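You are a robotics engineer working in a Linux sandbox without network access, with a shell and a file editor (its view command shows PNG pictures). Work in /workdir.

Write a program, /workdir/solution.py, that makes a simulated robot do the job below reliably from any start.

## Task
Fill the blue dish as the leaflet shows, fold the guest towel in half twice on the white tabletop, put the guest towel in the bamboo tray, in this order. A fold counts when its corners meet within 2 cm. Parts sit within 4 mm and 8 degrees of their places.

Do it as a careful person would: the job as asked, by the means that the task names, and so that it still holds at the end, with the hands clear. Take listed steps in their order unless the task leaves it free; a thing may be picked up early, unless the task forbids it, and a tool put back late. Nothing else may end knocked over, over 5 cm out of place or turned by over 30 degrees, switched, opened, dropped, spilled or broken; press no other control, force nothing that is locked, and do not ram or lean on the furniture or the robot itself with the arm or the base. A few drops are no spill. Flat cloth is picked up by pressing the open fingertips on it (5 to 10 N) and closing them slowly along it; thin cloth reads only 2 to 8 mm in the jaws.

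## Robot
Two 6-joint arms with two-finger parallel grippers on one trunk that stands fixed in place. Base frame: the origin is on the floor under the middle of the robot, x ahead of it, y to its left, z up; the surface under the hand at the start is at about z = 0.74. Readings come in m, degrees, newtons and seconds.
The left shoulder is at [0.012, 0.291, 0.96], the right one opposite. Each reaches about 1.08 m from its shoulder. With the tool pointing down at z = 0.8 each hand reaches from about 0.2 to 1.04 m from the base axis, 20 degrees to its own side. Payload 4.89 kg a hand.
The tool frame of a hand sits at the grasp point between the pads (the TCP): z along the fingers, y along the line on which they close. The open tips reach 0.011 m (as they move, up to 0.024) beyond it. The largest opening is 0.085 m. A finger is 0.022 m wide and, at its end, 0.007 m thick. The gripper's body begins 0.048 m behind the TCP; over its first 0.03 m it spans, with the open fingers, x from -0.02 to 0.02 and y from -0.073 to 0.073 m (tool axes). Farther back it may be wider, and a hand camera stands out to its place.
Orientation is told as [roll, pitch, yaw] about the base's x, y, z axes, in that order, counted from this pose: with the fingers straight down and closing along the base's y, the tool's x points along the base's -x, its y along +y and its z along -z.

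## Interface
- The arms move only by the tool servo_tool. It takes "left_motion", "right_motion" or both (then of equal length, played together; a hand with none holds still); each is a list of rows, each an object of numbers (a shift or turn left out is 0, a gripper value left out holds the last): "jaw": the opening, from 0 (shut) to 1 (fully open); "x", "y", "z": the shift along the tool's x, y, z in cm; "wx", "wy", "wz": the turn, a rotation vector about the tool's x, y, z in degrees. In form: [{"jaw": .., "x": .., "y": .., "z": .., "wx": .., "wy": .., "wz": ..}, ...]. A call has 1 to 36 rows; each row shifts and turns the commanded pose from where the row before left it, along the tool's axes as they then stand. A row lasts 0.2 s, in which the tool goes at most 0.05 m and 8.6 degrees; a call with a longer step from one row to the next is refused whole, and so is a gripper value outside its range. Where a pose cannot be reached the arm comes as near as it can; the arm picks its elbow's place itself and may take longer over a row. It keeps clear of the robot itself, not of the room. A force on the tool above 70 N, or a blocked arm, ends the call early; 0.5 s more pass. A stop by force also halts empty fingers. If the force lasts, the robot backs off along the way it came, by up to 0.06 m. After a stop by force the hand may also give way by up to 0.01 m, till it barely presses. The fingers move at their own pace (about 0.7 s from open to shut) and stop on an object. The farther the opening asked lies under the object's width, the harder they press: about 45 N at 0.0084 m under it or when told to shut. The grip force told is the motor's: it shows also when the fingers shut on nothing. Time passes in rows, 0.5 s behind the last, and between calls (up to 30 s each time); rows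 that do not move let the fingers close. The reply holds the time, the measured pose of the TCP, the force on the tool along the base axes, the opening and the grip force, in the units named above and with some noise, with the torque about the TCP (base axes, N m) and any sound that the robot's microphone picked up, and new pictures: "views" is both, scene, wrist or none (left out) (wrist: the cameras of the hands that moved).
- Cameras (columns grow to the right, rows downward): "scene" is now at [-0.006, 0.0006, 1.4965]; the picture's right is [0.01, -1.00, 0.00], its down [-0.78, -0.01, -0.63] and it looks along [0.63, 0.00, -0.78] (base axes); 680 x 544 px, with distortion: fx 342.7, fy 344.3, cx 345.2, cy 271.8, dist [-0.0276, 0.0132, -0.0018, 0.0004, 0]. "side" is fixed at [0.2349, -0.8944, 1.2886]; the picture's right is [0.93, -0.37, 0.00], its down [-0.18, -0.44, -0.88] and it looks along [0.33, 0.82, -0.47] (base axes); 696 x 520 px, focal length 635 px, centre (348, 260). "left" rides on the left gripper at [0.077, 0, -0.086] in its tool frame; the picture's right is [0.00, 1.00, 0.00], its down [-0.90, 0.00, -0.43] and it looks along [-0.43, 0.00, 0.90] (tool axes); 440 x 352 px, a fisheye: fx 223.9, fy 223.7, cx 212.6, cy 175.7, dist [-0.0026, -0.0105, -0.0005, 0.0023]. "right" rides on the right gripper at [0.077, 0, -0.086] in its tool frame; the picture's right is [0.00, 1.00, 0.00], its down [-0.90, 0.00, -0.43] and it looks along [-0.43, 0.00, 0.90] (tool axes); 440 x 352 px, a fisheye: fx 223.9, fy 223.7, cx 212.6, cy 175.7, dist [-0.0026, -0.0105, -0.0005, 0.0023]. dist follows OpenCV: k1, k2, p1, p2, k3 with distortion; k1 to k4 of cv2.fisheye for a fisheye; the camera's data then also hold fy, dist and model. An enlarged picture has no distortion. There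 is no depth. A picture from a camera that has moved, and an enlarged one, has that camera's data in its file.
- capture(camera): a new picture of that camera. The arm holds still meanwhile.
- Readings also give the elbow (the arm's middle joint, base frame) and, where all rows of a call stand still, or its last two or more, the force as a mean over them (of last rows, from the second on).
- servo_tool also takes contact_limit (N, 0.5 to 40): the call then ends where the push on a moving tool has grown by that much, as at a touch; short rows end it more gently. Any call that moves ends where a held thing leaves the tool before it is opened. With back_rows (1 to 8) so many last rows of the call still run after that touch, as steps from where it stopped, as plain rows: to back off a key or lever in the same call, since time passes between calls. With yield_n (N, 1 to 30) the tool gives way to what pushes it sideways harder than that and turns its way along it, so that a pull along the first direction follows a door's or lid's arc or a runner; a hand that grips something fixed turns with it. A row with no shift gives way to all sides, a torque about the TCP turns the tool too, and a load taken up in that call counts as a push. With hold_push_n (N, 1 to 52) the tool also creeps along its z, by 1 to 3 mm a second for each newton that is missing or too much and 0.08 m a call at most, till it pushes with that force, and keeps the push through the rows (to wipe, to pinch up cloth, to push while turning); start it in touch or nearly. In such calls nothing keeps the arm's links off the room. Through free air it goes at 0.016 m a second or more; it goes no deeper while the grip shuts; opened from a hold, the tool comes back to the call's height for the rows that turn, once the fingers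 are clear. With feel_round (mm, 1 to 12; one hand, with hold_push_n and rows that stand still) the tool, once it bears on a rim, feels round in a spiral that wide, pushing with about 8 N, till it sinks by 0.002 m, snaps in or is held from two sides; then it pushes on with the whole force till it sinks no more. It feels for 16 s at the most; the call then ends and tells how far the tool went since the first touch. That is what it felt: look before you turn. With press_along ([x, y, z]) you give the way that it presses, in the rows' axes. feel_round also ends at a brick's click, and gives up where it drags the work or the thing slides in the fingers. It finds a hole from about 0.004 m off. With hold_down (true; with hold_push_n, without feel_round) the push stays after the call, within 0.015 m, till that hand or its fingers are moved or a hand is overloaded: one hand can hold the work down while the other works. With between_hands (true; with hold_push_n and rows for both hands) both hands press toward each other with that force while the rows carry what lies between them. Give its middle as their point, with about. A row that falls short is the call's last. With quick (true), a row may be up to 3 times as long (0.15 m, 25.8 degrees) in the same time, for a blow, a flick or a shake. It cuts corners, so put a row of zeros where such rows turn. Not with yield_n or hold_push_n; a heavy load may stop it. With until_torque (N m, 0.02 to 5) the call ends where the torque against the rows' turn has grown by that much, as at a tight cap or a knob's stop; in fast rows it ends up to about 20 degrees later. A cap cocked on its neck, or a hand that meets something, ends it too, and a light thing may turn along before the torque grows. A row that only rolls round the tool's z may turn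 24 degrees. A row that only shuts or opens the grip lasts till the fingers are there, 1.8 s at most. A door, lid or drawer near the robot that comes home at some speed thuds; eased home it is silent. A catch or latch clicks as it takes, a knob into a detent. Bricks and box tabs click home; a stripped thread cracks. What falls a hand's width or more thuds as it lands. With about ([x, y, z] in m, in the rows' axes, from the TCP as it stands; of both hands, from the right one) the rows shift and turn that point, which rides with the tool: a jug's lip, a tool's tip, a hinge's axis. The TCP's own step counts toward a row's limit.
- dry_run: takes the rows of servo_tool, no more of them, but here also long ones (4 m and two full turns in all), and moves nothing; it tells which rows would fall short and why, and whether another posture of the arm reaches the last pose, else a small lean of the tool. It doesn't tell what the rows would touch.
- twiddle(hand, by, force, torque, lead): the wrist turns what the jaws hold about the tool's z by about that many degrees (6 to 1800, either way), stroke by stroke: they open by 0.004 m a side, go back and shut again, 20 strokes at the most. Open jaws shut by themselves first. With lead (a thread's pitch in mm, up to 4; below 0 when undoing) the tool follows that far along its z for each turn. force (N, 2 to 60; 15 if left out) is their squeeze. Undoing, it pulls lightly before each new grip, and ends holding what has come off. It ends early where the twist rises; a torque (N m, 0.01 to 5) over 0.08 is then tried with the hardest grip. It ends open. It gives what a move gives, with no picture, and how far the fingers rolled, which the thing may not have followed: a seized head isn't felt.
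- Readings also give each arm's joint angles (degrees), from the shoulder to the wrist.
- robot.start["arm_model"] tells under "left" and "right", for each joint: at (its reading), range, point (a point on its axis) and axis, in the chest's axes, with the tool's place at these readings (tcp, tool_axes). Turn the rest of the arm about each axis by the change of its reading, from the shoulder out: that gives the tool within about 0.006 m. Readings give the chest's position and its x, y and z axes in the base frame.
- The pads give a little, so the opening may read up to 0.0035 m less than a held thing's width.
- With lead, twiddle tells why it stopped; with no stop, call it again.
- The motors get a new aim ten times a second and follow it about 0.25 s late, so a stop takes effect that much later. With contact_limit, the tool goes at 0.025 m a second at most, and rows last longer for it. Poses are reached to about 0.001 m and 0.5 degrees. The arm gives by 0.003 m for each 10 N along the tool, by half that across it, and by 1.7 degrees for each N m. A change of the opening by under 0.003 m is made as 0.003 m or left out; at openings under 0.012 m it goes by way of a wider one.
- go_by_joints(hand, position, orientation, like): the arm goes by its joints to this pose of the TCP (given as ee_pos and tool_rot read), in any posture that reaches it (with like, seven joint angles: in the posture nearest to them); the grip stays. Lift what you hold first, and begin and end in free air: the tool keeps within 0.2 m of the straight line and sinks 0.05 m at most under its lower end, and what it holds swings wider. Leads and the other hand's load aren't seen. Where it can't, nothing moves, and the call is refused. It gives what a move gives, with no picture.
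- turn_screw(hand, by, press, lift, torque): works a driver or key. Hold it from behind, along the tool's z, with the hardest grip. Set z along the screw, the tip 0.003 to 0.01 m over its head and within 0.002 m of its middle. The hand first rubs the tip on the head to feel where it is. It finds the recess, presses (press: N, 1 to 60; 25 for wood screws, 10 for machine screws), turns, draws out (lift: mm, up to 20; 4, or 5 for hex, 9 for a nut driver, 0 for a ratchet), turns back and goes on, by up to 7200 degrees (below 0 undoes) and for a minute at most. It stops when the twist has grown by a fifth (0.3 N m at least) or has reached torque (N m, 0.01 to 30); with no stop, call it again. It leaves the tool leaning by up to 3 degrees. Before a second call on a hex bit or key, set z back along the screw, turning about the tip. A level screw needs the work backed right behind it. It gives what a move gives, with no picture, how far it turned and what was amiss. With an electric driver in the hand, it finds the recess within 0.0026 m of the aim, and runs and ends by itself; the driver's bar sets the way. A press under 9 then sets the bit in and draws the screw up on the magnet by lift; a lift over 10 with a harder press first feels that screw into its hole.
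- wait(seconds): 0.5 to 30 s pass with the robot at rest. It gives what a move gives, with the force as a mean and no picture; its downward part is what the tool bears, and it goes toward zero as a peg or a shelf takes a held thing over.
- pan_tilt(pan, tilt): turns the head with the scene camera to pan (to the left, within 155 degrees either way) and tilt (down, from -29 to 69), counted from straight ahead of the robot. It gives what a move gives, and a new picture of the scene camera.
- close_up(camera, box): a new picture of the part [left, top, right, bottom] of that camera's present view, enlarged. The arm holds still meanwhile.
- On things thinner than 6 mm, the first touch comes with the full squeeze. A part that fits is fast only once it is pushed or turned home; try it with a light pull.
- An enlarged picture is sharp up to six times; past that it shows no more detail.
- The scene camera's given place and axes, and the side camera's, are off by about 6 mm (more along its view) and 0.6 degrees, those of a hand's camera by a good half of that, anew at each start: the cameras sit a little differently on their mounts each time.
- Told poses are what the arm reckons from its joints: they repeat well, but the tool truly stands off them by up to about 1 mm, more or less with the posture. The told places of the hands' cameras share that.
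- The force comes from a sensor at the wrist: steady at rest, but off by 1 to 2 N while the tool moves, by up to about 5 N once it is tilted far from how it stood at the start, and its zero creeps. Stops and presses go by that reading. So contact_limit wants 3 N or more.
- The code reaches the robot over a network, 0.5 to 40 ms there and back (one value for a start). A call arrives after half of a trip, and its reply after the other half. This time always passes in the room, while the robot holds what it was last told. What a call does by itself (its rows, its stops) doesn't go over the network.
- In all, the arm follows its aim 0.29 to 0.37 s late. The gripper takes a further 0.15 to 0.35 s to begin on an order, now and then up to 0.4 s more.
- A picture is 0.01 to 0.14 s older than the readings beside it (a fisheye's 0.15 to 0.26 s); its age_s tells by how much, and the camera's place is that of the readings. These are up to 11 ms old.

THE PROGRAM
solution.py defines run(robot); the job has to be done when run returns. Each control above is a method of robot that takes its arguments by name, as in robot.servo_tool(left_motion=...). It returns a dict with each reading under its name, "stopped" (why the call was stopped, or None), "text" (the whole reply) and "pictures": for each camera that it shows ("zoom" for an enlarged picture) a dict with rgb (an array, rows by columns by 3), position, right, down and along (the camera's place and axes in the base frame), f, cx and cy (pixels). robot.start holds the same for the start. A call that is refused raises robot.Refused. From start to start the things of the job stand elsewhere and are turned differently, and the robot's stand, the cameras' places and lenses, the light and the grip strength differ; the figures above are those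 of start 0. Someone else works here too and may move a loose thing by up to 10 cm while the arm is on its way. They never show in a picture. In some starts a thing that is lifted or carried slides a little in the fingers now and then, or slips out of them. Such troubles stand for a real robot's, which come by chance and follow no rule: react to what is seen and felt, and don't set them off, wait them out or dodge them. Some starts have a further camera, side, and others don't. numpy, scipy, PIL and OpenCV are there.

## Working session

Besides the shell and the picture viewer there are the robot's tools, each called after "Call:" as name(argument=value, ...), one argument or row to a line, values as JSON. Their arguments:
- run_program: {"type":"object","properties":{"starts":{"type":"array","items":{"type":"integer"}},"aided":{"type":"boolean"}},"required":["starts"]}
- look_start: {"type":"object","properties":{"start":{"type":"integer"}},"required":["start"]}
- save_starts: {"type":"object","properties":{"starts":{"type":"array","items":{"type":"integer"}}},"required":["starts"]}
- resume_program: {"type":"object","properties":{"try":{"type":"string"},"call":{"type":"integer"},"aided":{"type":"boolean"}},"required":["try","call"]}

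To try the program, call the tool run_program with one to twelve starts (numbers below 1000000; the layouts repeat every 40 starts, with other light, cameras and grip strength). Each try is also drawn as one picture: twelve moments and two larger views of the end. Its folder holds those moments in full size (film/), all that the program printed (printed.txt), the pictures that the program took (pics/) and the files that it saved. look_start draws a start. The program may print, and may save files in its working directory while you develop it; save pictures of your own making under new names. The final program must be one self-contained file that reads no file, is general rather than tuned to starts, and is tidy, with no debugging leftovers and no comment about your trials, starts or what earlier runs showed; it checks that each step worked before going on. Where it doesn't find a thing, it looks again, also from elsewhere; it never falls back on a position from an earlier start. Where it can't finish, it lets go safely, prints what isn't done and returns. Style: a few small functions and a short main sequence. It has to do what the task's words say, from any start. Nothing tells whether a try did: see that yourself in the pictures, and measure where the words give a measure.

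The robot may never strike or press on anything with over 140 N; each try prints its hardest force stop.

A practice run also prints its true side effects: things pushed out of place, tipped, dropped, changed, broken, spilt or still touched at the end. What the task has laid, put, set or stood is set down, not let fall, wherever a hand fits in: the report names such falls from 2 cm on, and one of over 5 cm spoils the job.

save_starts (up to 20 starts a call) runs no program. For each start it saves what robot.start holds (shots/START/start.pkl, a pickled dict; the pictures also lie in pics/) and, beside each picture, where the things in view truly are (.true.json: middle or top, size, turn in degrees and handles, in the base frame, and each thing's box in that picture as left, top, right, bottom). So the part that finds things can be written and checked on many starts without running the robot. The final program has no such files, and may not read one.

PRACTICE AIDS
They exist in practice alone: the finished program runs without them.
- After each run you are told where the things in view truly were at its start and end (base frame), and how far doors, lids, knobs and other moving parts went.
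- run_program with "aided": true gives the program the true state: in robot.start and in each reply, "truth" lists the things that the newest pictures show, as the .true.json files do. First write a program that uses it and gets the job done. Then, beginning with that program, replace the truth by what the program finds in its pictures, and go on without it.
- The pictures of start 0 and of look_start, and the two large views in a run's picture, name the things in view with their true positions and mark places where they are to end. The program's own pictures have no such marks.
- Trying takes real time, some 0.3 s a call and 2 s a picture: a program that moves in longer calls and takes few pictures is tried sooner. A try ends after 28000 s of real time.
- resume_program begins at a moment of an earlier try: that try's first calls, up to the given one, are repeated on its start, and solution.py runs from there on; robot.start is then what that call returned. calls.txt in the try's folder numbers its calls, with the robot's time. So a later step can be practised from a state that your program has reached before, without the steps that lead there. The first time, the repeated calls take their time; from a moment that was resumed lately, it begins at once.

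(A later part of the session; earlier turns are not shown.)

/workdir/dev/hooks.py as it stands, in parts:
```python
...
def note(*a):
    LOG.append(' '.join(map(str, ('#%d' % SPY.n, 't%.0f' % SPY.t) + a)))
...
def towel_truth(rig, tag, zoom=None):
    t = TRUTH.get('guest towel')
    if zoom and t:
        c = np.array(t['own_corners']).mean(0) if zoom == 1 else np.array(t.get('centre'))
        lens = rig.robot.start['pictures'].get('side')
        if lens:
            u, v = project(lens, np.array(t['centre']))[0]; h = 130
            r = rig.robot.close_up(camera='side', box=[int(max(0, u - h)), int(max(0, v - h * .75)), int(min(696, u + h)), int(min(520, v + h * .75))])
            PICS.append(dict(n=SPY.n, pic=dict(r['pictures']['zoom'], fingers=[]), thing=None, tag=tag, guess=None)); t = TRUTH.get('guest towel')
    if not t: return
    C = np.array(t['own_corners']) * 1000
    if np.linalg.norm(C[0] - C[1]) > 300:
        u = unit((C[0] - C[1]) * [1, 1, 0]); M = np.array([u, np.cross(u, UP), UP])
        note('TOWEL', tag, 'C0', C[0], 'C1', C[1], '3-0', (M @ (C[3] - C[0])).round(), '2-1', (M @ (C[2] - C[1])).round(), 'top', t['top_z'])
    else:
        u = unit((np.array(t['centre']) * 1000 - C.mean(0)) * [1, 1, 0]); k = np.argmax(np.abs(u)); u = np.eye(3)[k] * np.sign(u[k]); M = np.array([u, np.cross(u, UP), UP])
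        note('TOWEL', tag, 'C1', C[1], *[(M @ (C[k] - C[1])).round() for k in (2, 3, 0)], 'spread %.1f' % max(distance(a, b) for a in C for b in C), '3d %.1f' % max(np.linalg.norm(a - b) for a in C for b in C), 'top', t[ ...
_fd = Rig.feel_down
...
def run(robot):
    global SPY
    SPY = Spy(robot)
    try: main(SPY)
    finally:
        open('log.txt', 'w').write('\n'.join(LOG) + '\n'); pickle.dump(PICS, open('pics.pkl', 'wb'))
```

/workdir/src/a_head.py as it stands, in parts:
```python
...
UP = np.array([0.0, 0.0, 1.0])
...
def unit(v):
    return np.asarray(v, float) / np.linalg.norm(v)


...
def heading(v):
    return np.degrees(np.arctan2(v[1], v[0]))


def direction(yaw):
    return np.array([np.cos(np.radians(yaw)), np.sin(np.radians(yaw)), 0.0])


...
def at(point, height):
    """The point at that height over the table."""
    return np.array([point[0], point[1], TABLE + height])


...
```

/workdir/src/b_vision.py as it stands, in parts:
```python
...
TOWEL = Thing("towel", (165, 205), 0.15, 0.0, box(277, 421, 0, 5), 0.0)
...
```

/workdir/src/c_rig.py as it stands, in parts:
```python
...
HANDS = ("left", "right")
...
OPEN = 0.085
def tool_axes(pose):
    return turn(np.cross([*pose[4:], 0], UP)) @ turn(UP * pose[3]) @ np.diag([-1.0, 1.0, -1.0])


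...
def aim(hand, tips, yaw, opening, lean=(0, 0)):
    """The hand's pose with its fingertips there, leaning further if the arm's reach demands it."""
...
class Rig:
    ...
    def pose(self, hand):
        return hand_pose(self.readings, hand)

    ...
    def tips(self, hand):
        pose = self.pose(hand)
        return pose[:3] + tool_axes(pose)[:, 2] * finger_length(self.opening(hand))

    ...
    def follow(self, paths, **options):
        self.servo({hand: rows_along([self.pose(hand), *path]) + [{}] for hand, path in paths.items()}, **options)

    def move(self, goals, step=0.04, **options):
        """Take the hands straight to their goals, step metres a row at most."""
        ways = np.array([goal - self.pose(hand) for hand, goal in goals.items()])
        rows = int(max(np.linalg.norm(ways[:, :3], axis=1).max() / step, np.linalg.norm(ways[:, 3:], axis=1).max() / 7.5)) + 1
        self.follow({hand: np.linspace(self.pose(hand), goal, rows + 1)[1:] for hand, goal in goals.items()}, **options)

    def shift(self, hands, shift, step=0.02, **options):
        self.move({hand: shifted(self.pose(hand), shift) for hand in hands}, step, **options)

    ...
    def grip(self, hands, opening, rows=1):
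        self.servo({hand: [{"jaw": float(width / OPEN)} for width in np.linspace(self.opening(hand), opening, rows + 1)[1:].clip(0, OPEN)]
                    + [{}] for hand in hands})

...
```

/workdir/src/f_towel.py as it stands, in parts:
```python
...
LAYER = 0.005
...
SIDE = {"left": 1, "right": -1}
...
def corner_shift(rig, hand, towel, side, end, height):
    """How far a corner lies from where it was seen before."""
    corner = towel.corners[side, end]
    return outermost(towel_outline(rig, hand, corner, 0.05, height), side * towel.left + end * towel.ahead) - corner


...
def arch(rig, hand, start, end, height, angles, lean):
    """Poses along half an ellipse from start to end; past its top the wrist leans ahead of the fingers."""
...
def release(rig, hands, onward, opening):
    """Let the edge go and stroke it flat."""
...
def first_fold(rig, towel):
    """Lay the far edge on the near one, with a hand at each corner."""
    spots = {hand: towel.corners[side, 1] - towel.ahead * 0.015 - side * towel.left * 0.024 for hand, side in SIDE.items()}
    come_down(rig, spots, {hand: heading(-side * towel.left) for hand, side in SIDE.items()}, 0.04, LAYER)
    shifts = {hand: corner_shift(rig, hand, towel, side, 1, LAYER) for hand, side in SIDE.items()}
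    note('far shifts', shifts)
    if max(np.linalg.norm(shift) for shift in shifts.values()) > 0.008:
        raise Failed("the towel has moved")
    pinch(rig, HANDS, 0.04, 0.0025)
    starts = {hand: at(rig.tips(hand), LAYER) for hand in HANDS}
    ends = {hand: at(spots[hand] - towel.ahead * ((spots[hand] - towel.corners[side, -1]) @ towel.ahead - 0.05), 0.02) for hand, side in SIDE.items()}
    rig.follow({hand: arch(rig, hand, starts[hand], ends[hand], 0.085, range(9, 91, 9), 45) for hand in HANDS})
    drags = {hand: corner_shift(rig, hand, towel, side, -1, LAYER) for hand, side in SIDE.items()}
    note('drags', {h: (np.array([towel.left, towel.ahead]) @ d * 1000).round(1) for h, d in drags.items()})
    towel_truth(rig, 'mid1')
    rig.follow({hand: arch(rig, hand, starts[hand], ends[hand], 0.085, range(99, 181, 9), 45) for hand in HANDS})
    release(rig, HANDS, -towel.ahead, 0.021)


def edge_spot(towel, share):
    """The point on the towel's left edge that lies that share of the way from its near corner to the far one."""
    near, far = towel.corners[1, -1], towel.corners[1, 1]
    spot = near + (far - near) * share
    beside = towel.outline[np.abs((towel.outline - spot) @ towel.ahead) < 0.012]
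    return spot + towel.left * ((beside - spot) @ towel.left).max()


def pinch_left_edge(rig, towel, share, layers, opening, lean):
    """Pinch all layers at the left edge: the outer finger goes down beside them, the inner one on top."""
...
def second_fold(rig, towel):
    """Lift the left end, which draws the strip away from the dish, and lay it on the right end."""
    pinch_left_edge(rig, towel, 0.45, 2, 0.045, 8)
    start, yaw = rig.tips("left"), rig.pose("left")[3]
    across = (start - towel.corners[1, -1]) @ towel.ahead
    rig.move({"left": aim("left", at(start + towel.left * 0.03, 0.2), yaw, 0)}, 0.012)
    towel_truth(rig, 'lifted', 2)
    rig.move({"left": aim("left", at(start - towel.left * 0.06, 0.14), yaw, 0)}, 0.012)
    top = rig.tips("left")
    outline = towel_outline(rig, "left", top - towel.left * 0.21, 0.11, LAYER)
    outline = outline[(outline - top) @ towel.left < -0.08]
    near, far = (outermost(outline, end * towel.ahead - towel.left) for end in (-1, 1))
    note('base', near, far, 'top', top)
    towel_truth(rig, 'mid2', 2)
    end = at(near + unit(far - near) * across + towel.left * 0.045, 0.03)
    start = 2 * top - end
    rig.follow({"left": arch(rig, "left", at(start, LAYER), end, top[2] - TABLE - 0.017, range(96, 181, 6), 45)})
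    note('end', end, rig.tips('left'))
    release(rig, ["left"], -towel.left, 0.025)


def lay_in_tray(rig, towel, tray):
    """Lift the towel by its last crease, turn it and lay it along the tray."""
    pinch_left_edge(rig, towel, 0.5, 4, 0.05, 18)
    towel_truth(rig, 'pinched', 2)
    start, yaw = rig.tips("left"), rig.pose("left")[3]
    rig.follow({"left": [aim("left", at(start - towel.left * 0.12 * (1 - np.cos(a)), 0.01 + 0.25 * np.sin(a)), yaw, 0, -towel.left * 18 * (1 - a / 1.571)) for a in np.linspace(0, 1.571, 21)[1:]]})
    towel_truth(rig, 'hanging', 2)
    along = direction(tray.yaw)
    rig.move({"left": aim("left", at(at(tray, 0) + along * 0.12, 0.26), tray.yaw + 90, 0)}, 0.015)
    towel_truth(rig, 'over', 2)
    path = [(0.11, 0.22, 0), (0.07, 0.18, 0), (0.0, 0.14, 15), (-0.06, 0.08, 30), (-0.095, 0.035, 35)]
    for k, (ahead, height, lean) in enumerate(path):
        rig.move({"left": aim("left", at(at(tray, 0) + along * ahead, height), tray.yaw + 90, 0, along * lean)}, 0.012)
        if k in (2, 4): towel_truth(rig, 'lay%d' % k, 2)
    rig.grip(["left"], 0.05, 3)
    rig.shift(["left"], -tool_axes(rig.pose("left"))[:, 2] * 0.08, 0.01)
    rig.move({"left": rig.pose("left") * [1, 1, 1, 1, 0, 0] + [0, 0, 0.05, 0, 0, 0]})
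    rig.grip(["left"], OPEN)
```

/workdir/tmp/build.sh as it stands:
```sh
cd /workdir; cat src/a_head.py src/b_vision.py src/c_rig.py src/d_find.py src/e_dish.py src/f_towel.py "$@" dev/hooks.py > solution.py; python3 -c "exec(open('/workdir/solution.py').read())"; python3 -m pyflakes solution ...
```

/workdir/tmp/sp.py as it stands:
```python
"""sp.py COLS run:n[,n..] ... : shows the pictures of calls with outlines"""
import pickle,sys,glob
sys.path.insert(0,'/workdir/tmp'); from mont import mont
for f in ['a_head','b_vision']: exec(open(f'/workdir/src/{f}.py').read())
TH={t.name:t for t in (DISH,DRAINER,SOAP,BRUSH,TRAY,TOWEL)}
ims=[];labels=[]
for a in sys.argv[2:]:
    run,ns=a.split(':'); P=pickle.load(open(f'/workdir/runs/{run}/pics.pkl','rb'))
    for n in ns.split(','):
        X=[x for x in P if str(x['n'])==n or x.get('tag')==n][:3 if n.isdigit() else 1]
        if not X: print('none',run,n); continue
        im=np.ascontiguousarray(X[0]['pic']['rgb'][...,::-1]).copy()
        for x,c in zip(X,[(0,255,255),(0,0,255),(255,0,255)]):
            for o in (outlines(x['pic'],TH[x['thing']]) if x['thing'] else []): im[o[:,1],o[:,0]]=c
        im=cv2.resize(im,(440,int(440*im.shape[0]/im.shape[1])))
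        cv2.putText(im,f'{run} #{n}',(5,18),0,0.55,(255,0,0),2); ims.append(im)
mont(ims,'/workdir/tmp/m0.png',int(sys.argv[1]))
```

View /workdir/tmp/m0.png

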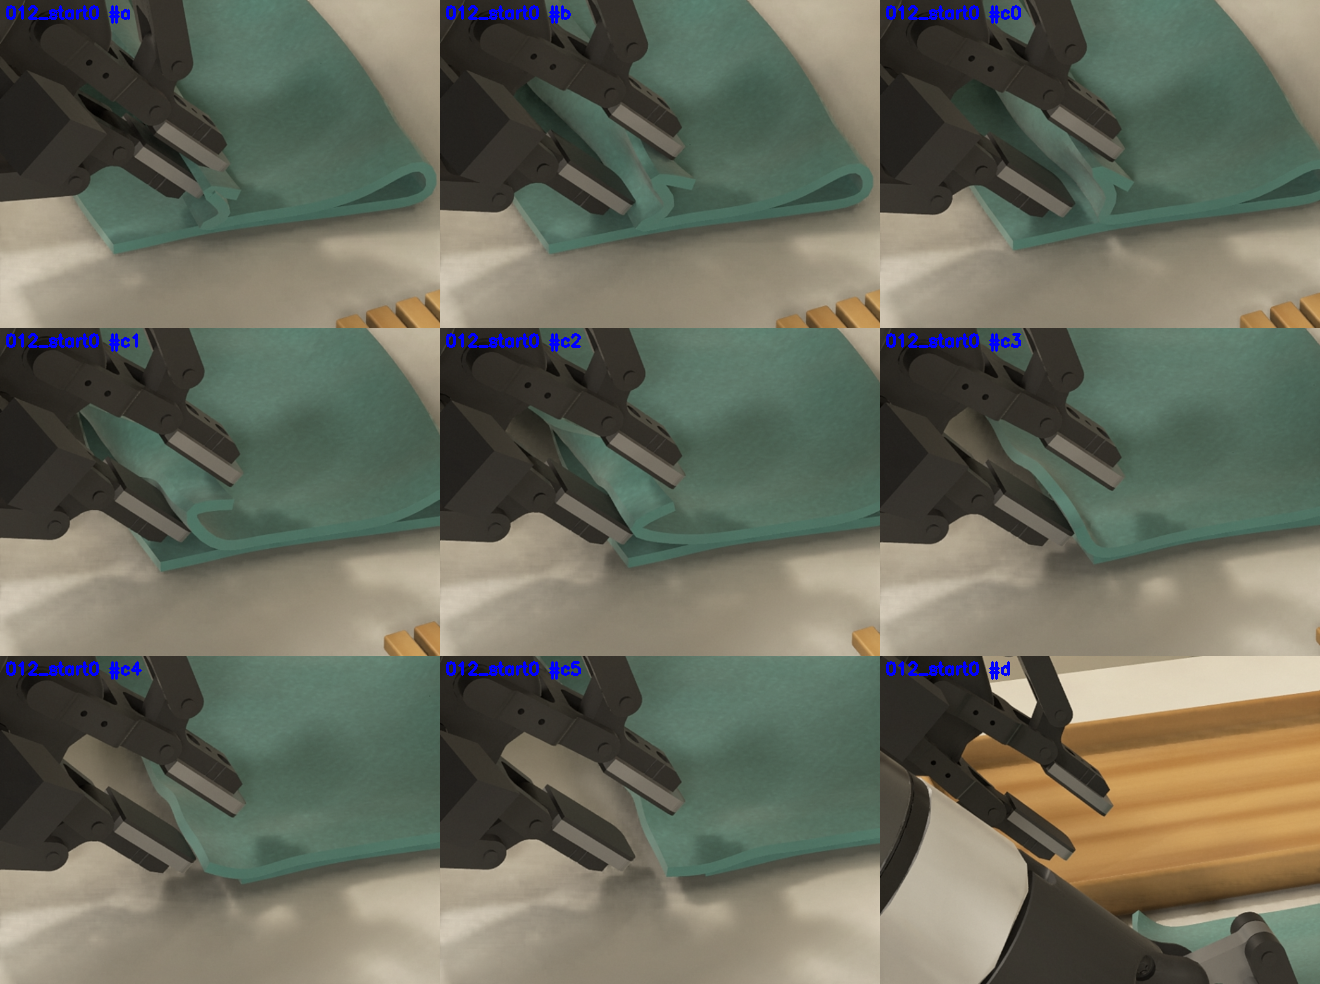

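```bash
cd /workdir; python3 - <<'E'
import re
s=open('src/f_towel.py').read()
old=s[s.index("    ends = {hand: at(spots[hand] - towel.ahead"):s.index("def edge_spot")]
new='''    ends = {hand: at(towel.corners[side, -1] + towel.ahead * 0.065 - side * towel.left * 0.024
                     + towel.left * ((towel.corners[side, 1] - towel.corners[side, -1]) @ towel.left) / 2, 0.022) for hand, side in SIDE.items()}
    rig.follow({hand: arch(rig, hand, starts[hand], ends[hand], 0.085, range(9, 91, 9), 45) for hand in HANDS})
    drags = {hand: corner_shift(rig, hand, towel, side, -1, LAYER) for hand, side in SIDE.items()}
    note('drags', {h: (np.array([towel.left, towel.ahead]) @ d * 1000).round(1) for h, d in drags.items()})
    ends = {hand: ends[hand] + towel.ahead * (drags[hand] @ towel.ahead - 0.015) for hand in HANDS}
    towel_truth(rig, 'mid1')
    rig.follow({hand: arch(rig, hand, starts[hand], ends[hand], 0.085, range(99, 181, 9), 45) for hand in HANDS})
    release(rig, HANDS, -towel.ahead, 0.021)


'''
s=s.replace(old,new)
s=s.replace("towel.left * 0.045, 0.03)","towel.left * 0.064, 0.03)")
s=s[:s.index("def lay_in_tray")]+'''def lay_in_tray(rig, towel, tray):
    """Lift the towel by its last crease and draw it over the rim into the tray."""
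    pinch_left_edge(rig, towel, 0.5, 4, 0.05, 18)
    towel_truth(rig, 'pinched', 2)
    start, yaw = rig.tips("left"), rig.pose("left")[3]
    left = direction(tray.yaw + 90)
    rig.move({"left": aim("left", at(start + towel.left * 0.01, 0.06), yaw, 0, -towel.left * 45)}, 0.008)
    towel_truth(rig, 'up', 2)
    rig.move({"left": aim("left", at(at(tray, 0) - left * 0.03, 0.06), tray.yaw, 0, -left * 45)}, 0.012)
    towel_truth(rig, 'over', 2)
    rig.move({"left": aim("left", at(at(tray, 0) + left * 0.075, 0.04), tray.yaw, 0, -left * 45)}, 0.012)
    towel_truth(rig, 'there', 2)
    rig.grip(["left"], 0.04, 3)
    rig.shift(["left"], -tool_axes(rig.pose("left"))[:, 2] * 0.08, 0.01)
    rig.move({"left": rig.pose("left") * [1, 1, 1, 1, 0, 0] + [0, 0, 0.05, 0, 0, 0]})
    rig.grip(["left"], OPEN)
    note('tray', tray)
'''
open('src/f_towel.py','w').write(s)
s=open('dev/hooks.py').read()
s=s.replace("u = unit((np.array(t['centre']) * 1000 - C.mean(0)) * [1, 1, 0]); k = np.argmax(np.abs(u)); u = np.eye(3)[k] * np.sign(u[k]); M = np.array([u, np.cross(u, UP), UP])",
"a = heading(np.array(t['centre']) * 1000 - C.mean(0)) - 33.5; u = direction(a); M = np.array([u, np.cross(u, UP), UP])")
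s=s.replace("'top', t['top_z'], t['lies_open'], t['centre'])","'top', t['top_z'], t['lies_open'], t['centre'], 'dir %.0f' % a)")
s=s.replace("- 33.5; u","+ 33.5; u")
open('dev/hooks.py','w').write(s)
E
sh tmp/build.sh dev/m_towel.py
```

```text
(no output)
```

Call:
run_program(
  starts=[0,2,5,6,7,8],
  aided=true,
)

```text
start 0: the program ran to its end; ended at 186 s after 95 calls; force stops 0; side effects: none; picture: runs/013_start0/film.png
truly, at the start (base frame, m): guest dish middle [0.462, -0.348, 0.748], turned -84.0 degrees; slatted drainer middle [0.561, -0.303, 0.748], turned 93.0 degrees; guest soap middle [0.716, -0.311, 0.751], turned -67.0 degrees; guest nailbrush middle [0.64, -0.495, 0.754], turned -67.0 degrees; guest towel middle [0.637, 0.018, 0.743], its own corners [[0.47, 0.218, 0.743], [0.522, -0.2, 0.743], [0.797, -0.177, 0.743], [0.745, 0.241, 0.743]], 100% lying open; white tabletop top [0.72, 0.0, 0.74], turned -90.0 degrees; bamboo tray top [0.58, 0.385, 0.745], turned -90.0 degrees; leaflet middle [0.912, -0.191, 0.873], turned -92.0 degrees; bamboo tray middle [0.58, 0.385, 0.751], turned -90.0 degrees
truly, at the end (base frame, m): guest dish middle [0.462, -0.348, 0.748], turned -84.0 degrees; slatted drainer middle [0.561, -0.303, 0.748], turned 93.0 degrees; guest soap middle [0.716, -0.311, 0.751], turned -67.0 degrees; guest nailbrush middle [0.64, -0.495, 0.754], turned -67.0 degrees; guest towel middle [0.577, 0.39, 0.757], its own corners [[0.508, 0.305, 0.766], [0.52, 0.279, 0.748], [0.514, 0.281, 0.754], [0.521, 0.29, 0.759]], 28% lying open; white tabletop top [0.72, 0.0, 0.74], turned -90.0 degrees; bamboo tray top [0.58, 0.385, 0.745], turned -90.0 degrees; bamboo tray middle [0.58, 0.385, 0.751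], turned -90.0 degrees

start 2: the program ran to its end; ended at 144 s after 81 calls; force stops 0; side effects: none; picture: runs/013_start2/film.png
truly, at the start (base frame, m): guest dish middle [0.537, -0.416, 0.748], turned 70.0 degrees; slatted drainer middle [0.786, -0.249, 0.748], turned 144.0 degrees; guest soap middle [0.5, -0.275, 0.751], turned -163.0 degrees; guest nailbrush middle [0.673, -0.313, 0.754], turned -122.0 degrees; guest towel middle [0.599, 0.076, 0.743], its own corners [[0.439, 0.281, 0.743], [0.477, -0.138, 0.743], [0.753, -0.124, 0.743], [0.715, 0.295, 0.743]], 100% lying open; white tabletop top [0.77, 0.05, 0.74], turned -90.0 degrees; bamboo tray top [0.63, 0.435, 0.745], turned -90.0 degrees; bamboo tray middle [0.63, 0.435, 0.751], turned -90.0 degrees
truly, at the end (base frame, m): guest dish middle [0.537, -0.416, 0.748], turned 70.0 degrees; slatted drainer middle [0.786, -0.249, 0.748], turned 144.0 degrees; guest soap middle [0.5, -0.275, 0.751], turned -163.0 degrees; guest nailbrush middle [0.673, -0.313, 0.754], turned -122.0 degrees; guest towel middle [0.625, 0.439, 0.758], its own corners [[0.555, 0.352, 0.766], [0.564, 0.33, 0.748], [0.555, 0.335, 0.754], [0.567, 0.338, 0.76]], 27% lying open; white tabletop top [0.77, 0.05, 0.74], turned -90.0 degrees; bamboo tray top [0.63, 0.435, 0.745], turned -90.0 degrees; bamboo tray middle [0.63, 0.435, 0.751], turned -90.0 degrees

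start 5: the program ran to its end; ended at 173 s after 93 calls; force stops 0; side effects: none; picture: runs/013_start5/film.png
truly, at the start (base frame, m): guest dish middle [0.687, -0.36, 0.748], turned 52.0 degrees; slatted drainer middle [0.771, -0.196, 0.748], turned -167.0 degrees; guest soap middle [0.945, -0.158, 0.751], turned 134.0 degrees; guest nailbrush middle [0.806, -0.352, 0.754], turned 5.0 degrees; guest towel middle [0.782, 0.11, 0.743], its own corners [[0.627, 0.319, 0.743], [0.655, -0.101, 0.743], [0.931, -0.094, 0.743], [0.903, 0.326, 0.743]], 100% lying open; white tabletop top [0.92, 0.1, 0.74], turned -90.0 degrees; bamboo tray top [0.78, 0.485, 0.745], turned -90.0 degrees; bamboo tray middle [0.78, 0.485, 0.751], turned -90.0 degrees
truly, at the end (base frame, m): guest dish middle [0.687, -0.36, 0.748], turned 52.0 degrees; slatted drainer middle [0.771, -0.196, 0.748], turned -167.0 degrees; guest soap middle [0.945, -0.158, 0.751], turned 134.0 degrees; guest nailbrush middle [0.806, -0.352, 0.754], turned 5.0 degrees; guest towel middle [0.775, 0.491, 0.758], its own corners [[0.703, 0.406, 0.766], [0.714, 0.379, 0.755], [0.706, 0.392, 0.755], [0.713, 0.393, 0.761]], 27% lying open; white tabletop top [0.92, 0.1, 0.74], turned -90.0 degrees; bamboo tray top [0.78, 0.485, 0.745], turned -90.0 degrees; bamboo tray middle [0.78, 0.485, 0.751], turned -90.0 degrees

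start 6: the program ran to its end; ended at 183 s after 95 calls; force stops 0; side effects: none; picture: runs/013_start6/film.png
truly, at the start (base frame, m): guest dish middle [0.623, -0.224, 0.748], turned -90.0 degrees; slatted drainer middle [0.815, -0.47, 0.748], turned 75.0 degrees; guest soap middle [0.911, -0.383, 0.751], turned 136.0 degrees; guest nailbrush middle [0.795, -0.274, 0.754], turned 117.0 degrees; guest towel middle [0.831, 0.063, 0.743], its own corners [[0.661, 0.261, 0.743], [0.717, -0.157, 0.743], [0.992, -0.131, 0.743], [0.936, 0.286, 0.743]], 100% lying open; white tabletop top [0.92, 0.05, 0.74], turned -90.0 degrees; bamboo tray top [0.78, 0.435, 0.745], turned -90.0 degrees
truly, at the end (base frame, m): guest dish middle [0.623, -0.224, 0.748], turned -90.0 degrees; slatted drainer middle [0.815, -0.47, 0.748], turned 75.0 degrees; guest soap middle [0.911, -0.383, 0.751], turned 136.0 degrees; guest nailbrush middle [0.795, -0.274, 0.754], turned 117.0 degrees; guest towel middle [0.771, 0.438, 0.758], its own corners [[0.702, 0.36, 0.765], [0.706, 0.335, 0.748], [0.699, 0.338, 0.755], [0.708, 0.337, 0.761]], 27% lying open; white tabletop top [0.92, 0.05, 0.74], turned -90.0 degrees; bamboo tray top [0.78, 0.435, 0.745], turned -90.0 degrees; bamboo tray middle [0.78, 0.435, 0.751], turned -90.0 degrees

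start 7: the program ran to its end; ended at 165 s after 93 calls; force stops 0; side effects: none; picture: runs/013_start7/film.png
truly, at the start (base frame, m): guest dish middle [0.464, -0.47, 0.748], turned 60.0 degrees; slatted drainer middle [0.708, -0.415, 0.748], turned -84.0 degrees; guest soap middle [0.608, -0.32, 0.751], turned 71.0 degrees; guest nailbrush middle [0.586, -0.438, 0.754], turned 52.0 degrees; guest towel middle [0.606, -0.043, 0.743], its own corners [[0.422, 0.141, 0.743], [0.509, -0.27, 0.743], [0.781, -0.224, 0.743], [0.694, 0.188, 0.743]], 100% lying open; white tabletop top [0.72, -0.05, 0.74], turned -90.0 degrees; bamboo tray top [0.58, 0.335, 0.745], turned -90.0 degrees; bamboo tray middle [0.58, 0.335, 0.751], turned -90.0 degrees
truly, at the end (base frame, m): guest dish middle [0.464, -0.47, 0.748], turned 60.0 degrees; slatted drainer middle [0.708, -0.415, 0.748], turned -84.0 degrees; guest soap middle [0.608, -0.32, 0.751], turned 71.0 degrees; guest nailbrush middle [0.586, -0.438, 0.754], turned 52.0 degrees; guest towel middle [0.576, 0.341, 0.758], its own corners [[0.498, 0.263, 0.765], [0.516, 0.231, 0.748], [0.507, 0.235, 0.755], [0.516, 0.242, 0.76]], 28% lying open; white tabletop top [0.72, -0.05, 0.74], turned -90.0 degrees; bamboo tray top [0.58, 0.335, 0.745], turned -90.0 degrees; bamboo tray middle [0.58, 0.335, 0.751], turned -90.0 degrees

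start 8: the program ran to its end; ended at 175 s after 95 calls; force stops 0; side effects: none; picture: runs/013_start8/film.png
truly, at the start (base frame, m): guest dish middle [0.605, -0.273, 0.748], turned 179.0 degrees; slatted drainer middle [0.706, -0.457, 0.748], turned 132.0 degrees; guest soap middle [0.745, -0.205, 0.751], turned -100.0 degrees; guest nailbrush middle [0.842, -0.24, 0.754], turned -65.0 degrees; guest towel middle [0.745, 0.05, 0.743], its own corners [[0.571, 0.244, 0.743], [0.636, -0.172, 0.743], [0.91, -0.14, 0.743], [0.845, 0.276, 0.743]], 100% lying open; white tabletop top [0.82, 0.05, 0.74], turned -90.0 degrees; bamboo tray top [0.68, 0.435, 0.745], turned -90.0 degrees; bamboo tray middle [0.68, 0.435, 0.751], turned -90.0 degrees
truly, at the end (base frame, m): guest dish middle [0.605, -0.273, 0.748], turned 179.0 degrees; slatted drainer middle [0.706, -0.457, 0.748], turned 132.0 degrees; guest soap middle [0.745, -0.205, 0.751], turned -100.0 degrees; guest nailbrush middle [0.842, -0.24, 0.754], turned -65.0 degrees; guest towel middle [0.676, 0.438, 0.757], its own corners [[0.61, 0.35, 0.766], [0.615, 0.331, 0.748], [0.61, 0.334, 0.755], [0.619, 0.336, 0.761]], 27% lying open; white tabletop top [0.82, 0.05, 0.74], turned -90.0 degrees; bamboo tray top [0.68, 0.435, 0.745], turned -90.0 degrees; bamboo tray middle [0.68, 0.435, 0.751], turned -90.0 degrees
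```

```bash
cd /workdir; cat > tmp/tl.sh <<'E'
# tl.sh RUN 'tags' : towel lines of all starts of a run, grouped by tag
for t in $2; do for d in /workdir/runs/$1_start*; do grep -E "TOWEL $t " $d/log.txt | sed -E "s/^#[0-9]+ t[0-9]+ TOWEL/${d##*start}/; s/\. +/ /g; s/\.\]/]/g; s/\[ +/[/g; s/ +/ /g" | cut -c1-${3:-150}; done; done; grep FAILED /workdir/runs/$1_start*/log.txt
E
sh tmp/tl.sh 013 'fold1 fold2 pinched up over there tray' 105; python3 tmp/sp.py 3 013_start0:fold2,pinched,up,over,there,tray
```

```text
0 fold1 C0 [491 242 744] C1 [487 -180 743] 3-0 [-7 3 10] 2-1 [-0 -6 10] top 0.76
2 fold1 C0 [459 283 744] C1 [495 -137 743] 3-0 [-6 8 11] 2-1 [2 -9 11] top 0.76
5 fold1 C0 [631 339 744] C1 [628 -83 743] 3-0 [-7 6 13] 2-1 [-0 -6 9] top 0.76
6 fold1 C0 [631 290 744] C1 [627 -132 743] 3-0 [-9 2 10] 2-1 [-1 -6 8] top 0.759
7 fold1 C0 [443 186 744] C1 [495 -233 743] 3-0 [-4 8 10] 2-1 [4 -9 12] top 0.76
8 fold1 C0 [531 291 744] C1 [523 -131 743] 3-0 [-7 4 10] 2-1 [1 -4 11] top 0.759
0 fold2 C1 [485 -26 743] [1 -6 6] [-7 3 9] [3 -5 18] spread 12.8 3d 18.9 top 0.775 0.27 [0.55, 0.071, 0.7
2 fold2 C1 [482 14 743] [2 -10 6] [-4 -0 11] [7 -11 17] spread 15.6 3d 21.7 top 0.776 0.27 [0.533, 0.119,
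5 fold2 C1 [628 67 743] [0 -6 6] [-3 3 11] [8 -5 18] spread 13.6 3d 20.3 top 0.774 0.27 [0.689, 0.168, 0.
6 fold2 C1 [622 19 743] [-1 -6 6] [-10 4 13] [20 -3 17] spread 30.8 3d 31.1 top 0.779 0.27 [0.685, 0.116,
7 fold2 C1 [476 -79 743] [3 -11 6] [-4 2 11] [8 -10 17] spread 17.8 3d 21.4 top 0.777 0.26 [0.524, 0.028,
8 fold2 C1 [524 19 743] [1 -5 7] [-8 3 13] [4 -2 18] spread 13.0 3d 18.5 top 0.775 0.27 [0.588, 0.116, 0.
0 pinched C1 [487 -15 743] [-0 -7 6] [-6 2 9] [8 -6 17] spread 16.1 3d 19.7 top 0.782 0.25 [0.551, 0.081,
2 pinched C1 [483 23 743] [2 -10 6] [-1 -2 11] [13 -11 17] spread 17.0 3d 24.0 top 0.781 0.25 [0.533, 0.1
5 pinched C1 [628 79 743] [0 -6 6] [-3 2 11] [9 -6 19] spread 14.4 3d 21.9 top 0.779 0.25 [0.69, 0.178, 0
6 pinched C1 [625 30 743] [-1 -7 6] [-9 4 13] [20 -3 17] spread 29.8 3d 30.1 top 0.778 0.24 [0.687, 0.126
7 pinched C1 [476 -69 743] [4 -11 7] [0 -1 12] [16 -12 18] spread 20.5 3d 27.3 top 0.786 0.25 [0.524, 0.0
8 pinched C1 [524 29 743] [2 -4 7] [-4 2 13] [9 -2 18] spread 13.6 3d 20.2 top 0.781 0.25 [0.589, 0.127, 
0 up C1 [486 6 743] [-0 -6 6] [-3 0 11] [11 -7 17] spread 15.7 3d 21.4 top 0.822 0.24 [0.55, 0.101, 0.766
2 up C1 [481 43 743] [2 -10 6] [-1 -2 11] [13 -11 18] spread 17.0 3d 24.7 top 0.821 0.25 [0.532, 0.146, 0
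5 up C1 [623 104 743] [-1 -6 6] [-4 3 11] [9 -6 19] spread 15.8 3d 21.9 top 0.816 0.24 [0.688, 0.198, 0.7
6 up C1 [622 51 743] [-1 -7 6] [-10 3 13] [17 -5 17] spread 27.9 3d 28.2 top 0.818 0.24 [0.685, 0.144, 0.
7 up C1 [469 -45 743] [4 -10 7] [1 -1 12] [18 -15 18] spread 23.3 3d 29.5 top 0.826 0.23 [0.52, 0.058, 0.
8 up C1 [523 52 743] [1 -5 7] [-5 2 13] [9 -3 18] spread 14.9 3d 20.3 top 0.82 0.24 [0.588, 0.145, 0.766]
0 over C1 [517 181 743] [-0 -6 6] [7 -0 11] [23 -11 16] spread 25.5 3d 30.1 top 0.824 0.26 [0.576, 0.283,
2 over C1 [554 238 743] [2 -10 6] [4 1 11] [20 -11 17] spread 22.8 3d 28.5 top 0.822 0.25 [0.62, 0.335, 0
5 over C1 [703 289 743] [7 -8 6] [9 -1 11] [21 -11 16] spread 23.8 3d 28.7 top 0.82 0.25 [0.771, 0.387, 0
6 over C1 [696 244 743] [-1 -7 6] [-2 2 11] [23 -5 17] spread 25.3 3d 28.7 top 0.823 0.25 [0.767, 0.334, 
7 over C1 [509 134 743] [4 -10 6] [9 -2 12] [29 -20 16] spread 35.4 3d 38.8 top 0.828 0.25 [0.572, 0.234,
8 over C1 [602 238 743] [2 -5 6] [2 3 12] [17 -4 17] spread 17.3 3d 24.2 top 0.824 0.25 [0.671, 0.333, 0.
0 there C1 [520 279 748] [2 -6 6] [11 1 11] [26 -11 18] spread 28.6 3d 33.8 top 0.806 0.27 [0.577, 0.388,
2 there C1 [564 331 748] [4 -9 6] [7 3 12] [21 -9 18] spread 22.8 3d 29.1 top 0.804 0.25 [0.625, 0.437, 0
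5 there C1 [714 379 755] [13 -8 0] [14 -1 6] [27 -11 11] spread 29.2 3d 31.2 top 0.8 0.26 [0.775, 0.489, 
6 there C1 [706 335 748] [3 -7 7] [2 2 13] [25 -5 17] spread 25.3 3d 30.5 top 0.803 0.25 [0.771, 0.436, 0
7 there C1 [516 231 748] [4 -9 7] [11 -0 12] [32 -19 17] spread 36.7 3d 40.5 top 0.809 0.26 [0.576, 0.339
8 there C1 [615 331 748] [3 -5 7] [5 4 14] [19 -5 18] spread 19.6 3d 26.6 top 0.803 0.26 [0.677, 0.436, 0
0 tray C1 [520 279 748] [2 -6 6] [11 1 11] [26 -11 18] spread 28.6 3d 33.8 top 0.781 0.28 [0.577, 0.39, 0
2 tray C1 [564 330 748] [5 -9 6] [8 3 12] [22 -9 18] spread 23.8 3d 29.8 top 0.782 0.27 [0.625, 0.439, 0.
5 tray C1 [714 379 755] [13 -8 0] [14 -1 6] [27 -11 11] spread 29.2 3d 31.2 top 0.78 0.27 [0.775, 0.491, 
6 tray C1 [706 335 748] [3 -7 7] [2 2 13] [25 -5 17] spread 25.3 3d 30.5 top 0.782 0.27 [0.771, 0.438, 0.
7 tray C1 [516 231 748] [4 -9 7] [11 -0 12] [32 -18 17] spread 36.7 3d 40.5 top 0.783 0.28 [0.576, 0.341,
8 tray C1 [615 331 748] [3 -5 7] [5 4 13] [19 -4 18] spread 19.6 3d 26.6 top 0.782 0.27 [0.676, 0.438, 0.
```

View /workdir/tmp/m0.png

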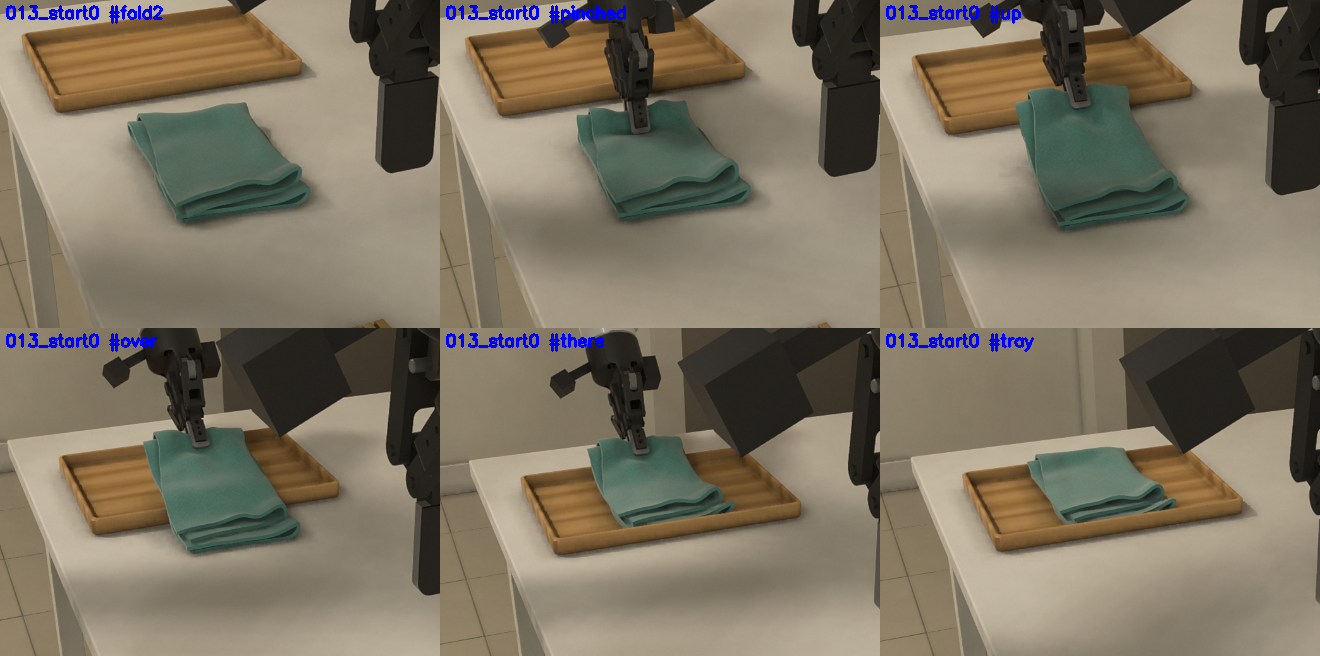

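```bash
cd /workdir; python3 - <<'E'
s=open('src/f_towel.py').read()
s=s.replace("towel.ahead * 0.065 - side","towel.ahead * (0.066 - 0.006 * side) - side")
s=s[:s.index("def lay_in_tray")]+'''def lay_in_tray(rig, towel, tray):
    """Lift the towel by its last crease and draw it over the rim into the tray."""
    pl, dl, end = [(18, 0, 0.072), (40, 0, 0.072), (18, -20, 0.066)][VARIANT % 3]
    note('variant', pl, dl)
    pinch_left_edge(rig, towel, 0.5, 4, 0.05, pl)
    towel_truth(rig, 'pinched', 2)
    start, yaw = rig.tips("left"), rig.pose("left")[3]
    left = direction(tray.yaw + 90)
    rig.move({"left": aim("left", at(start - towel.left * 0.005, 0.055), yaw, 0, -towel.left * dl)}, 0.008)
    towel_truth(rig, 'up', 2)
    rig.move({"left": aim("left", at(at(tray, 0) - left * 0.03, 0.055), tray.yaw, 0, -left * dl)}, 0.012)
    towel_truth(rig, 'over', 2)
    rig.move({"left": aim("left", at(at(tray, 0) + left * end, 0.045), tray.yaw, 0, -left * dl)}, 0.012)
    towel_truth(rig, 'there', 2)
    rig.move({"left": aim("left", at(at(tray, 0) + left * (end + 0.003), 0.035), tray.yaw, 0, -left * 40)}, 0.012)
    towel_truth(rig, 'down', 2)
    rig.grip(["left"], 0.04, 3)
    rig.shift(["left"], -tool_axes(rig.pose("left"))[:, 2] * 0.08, 0.01)
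    rig.move({"left": rig.pose("left") * [1, 1, 1, 1, 0, 0] + [0, 0, 0.05, 0, 0, 0]})
    rig.grip(["left"], OPEN)
    note('tray', tray)
'''
open('src/f_towel.py','w').write(s)
s=open('dev/hooks.py').read()
s=s.replace("    global SPY\n","    global SPY, VARIANT\n    import os\n    VARIANT = int(round((robot.start['pictures'].get('scene') or {'f': 0})['f'] * 1000))\n    print(os.getcwd())\n")
open('dev/hooks.py','w').write(s)
E
sh tmp/build.sh dev/m_towel.py; cat runs/013_start0/printed.txt; python3 tmp/sp.py 3 013_start6:fold1,lifted,mid2,fold2 013_start7:fold2,tray
```

```text
(no output)
```

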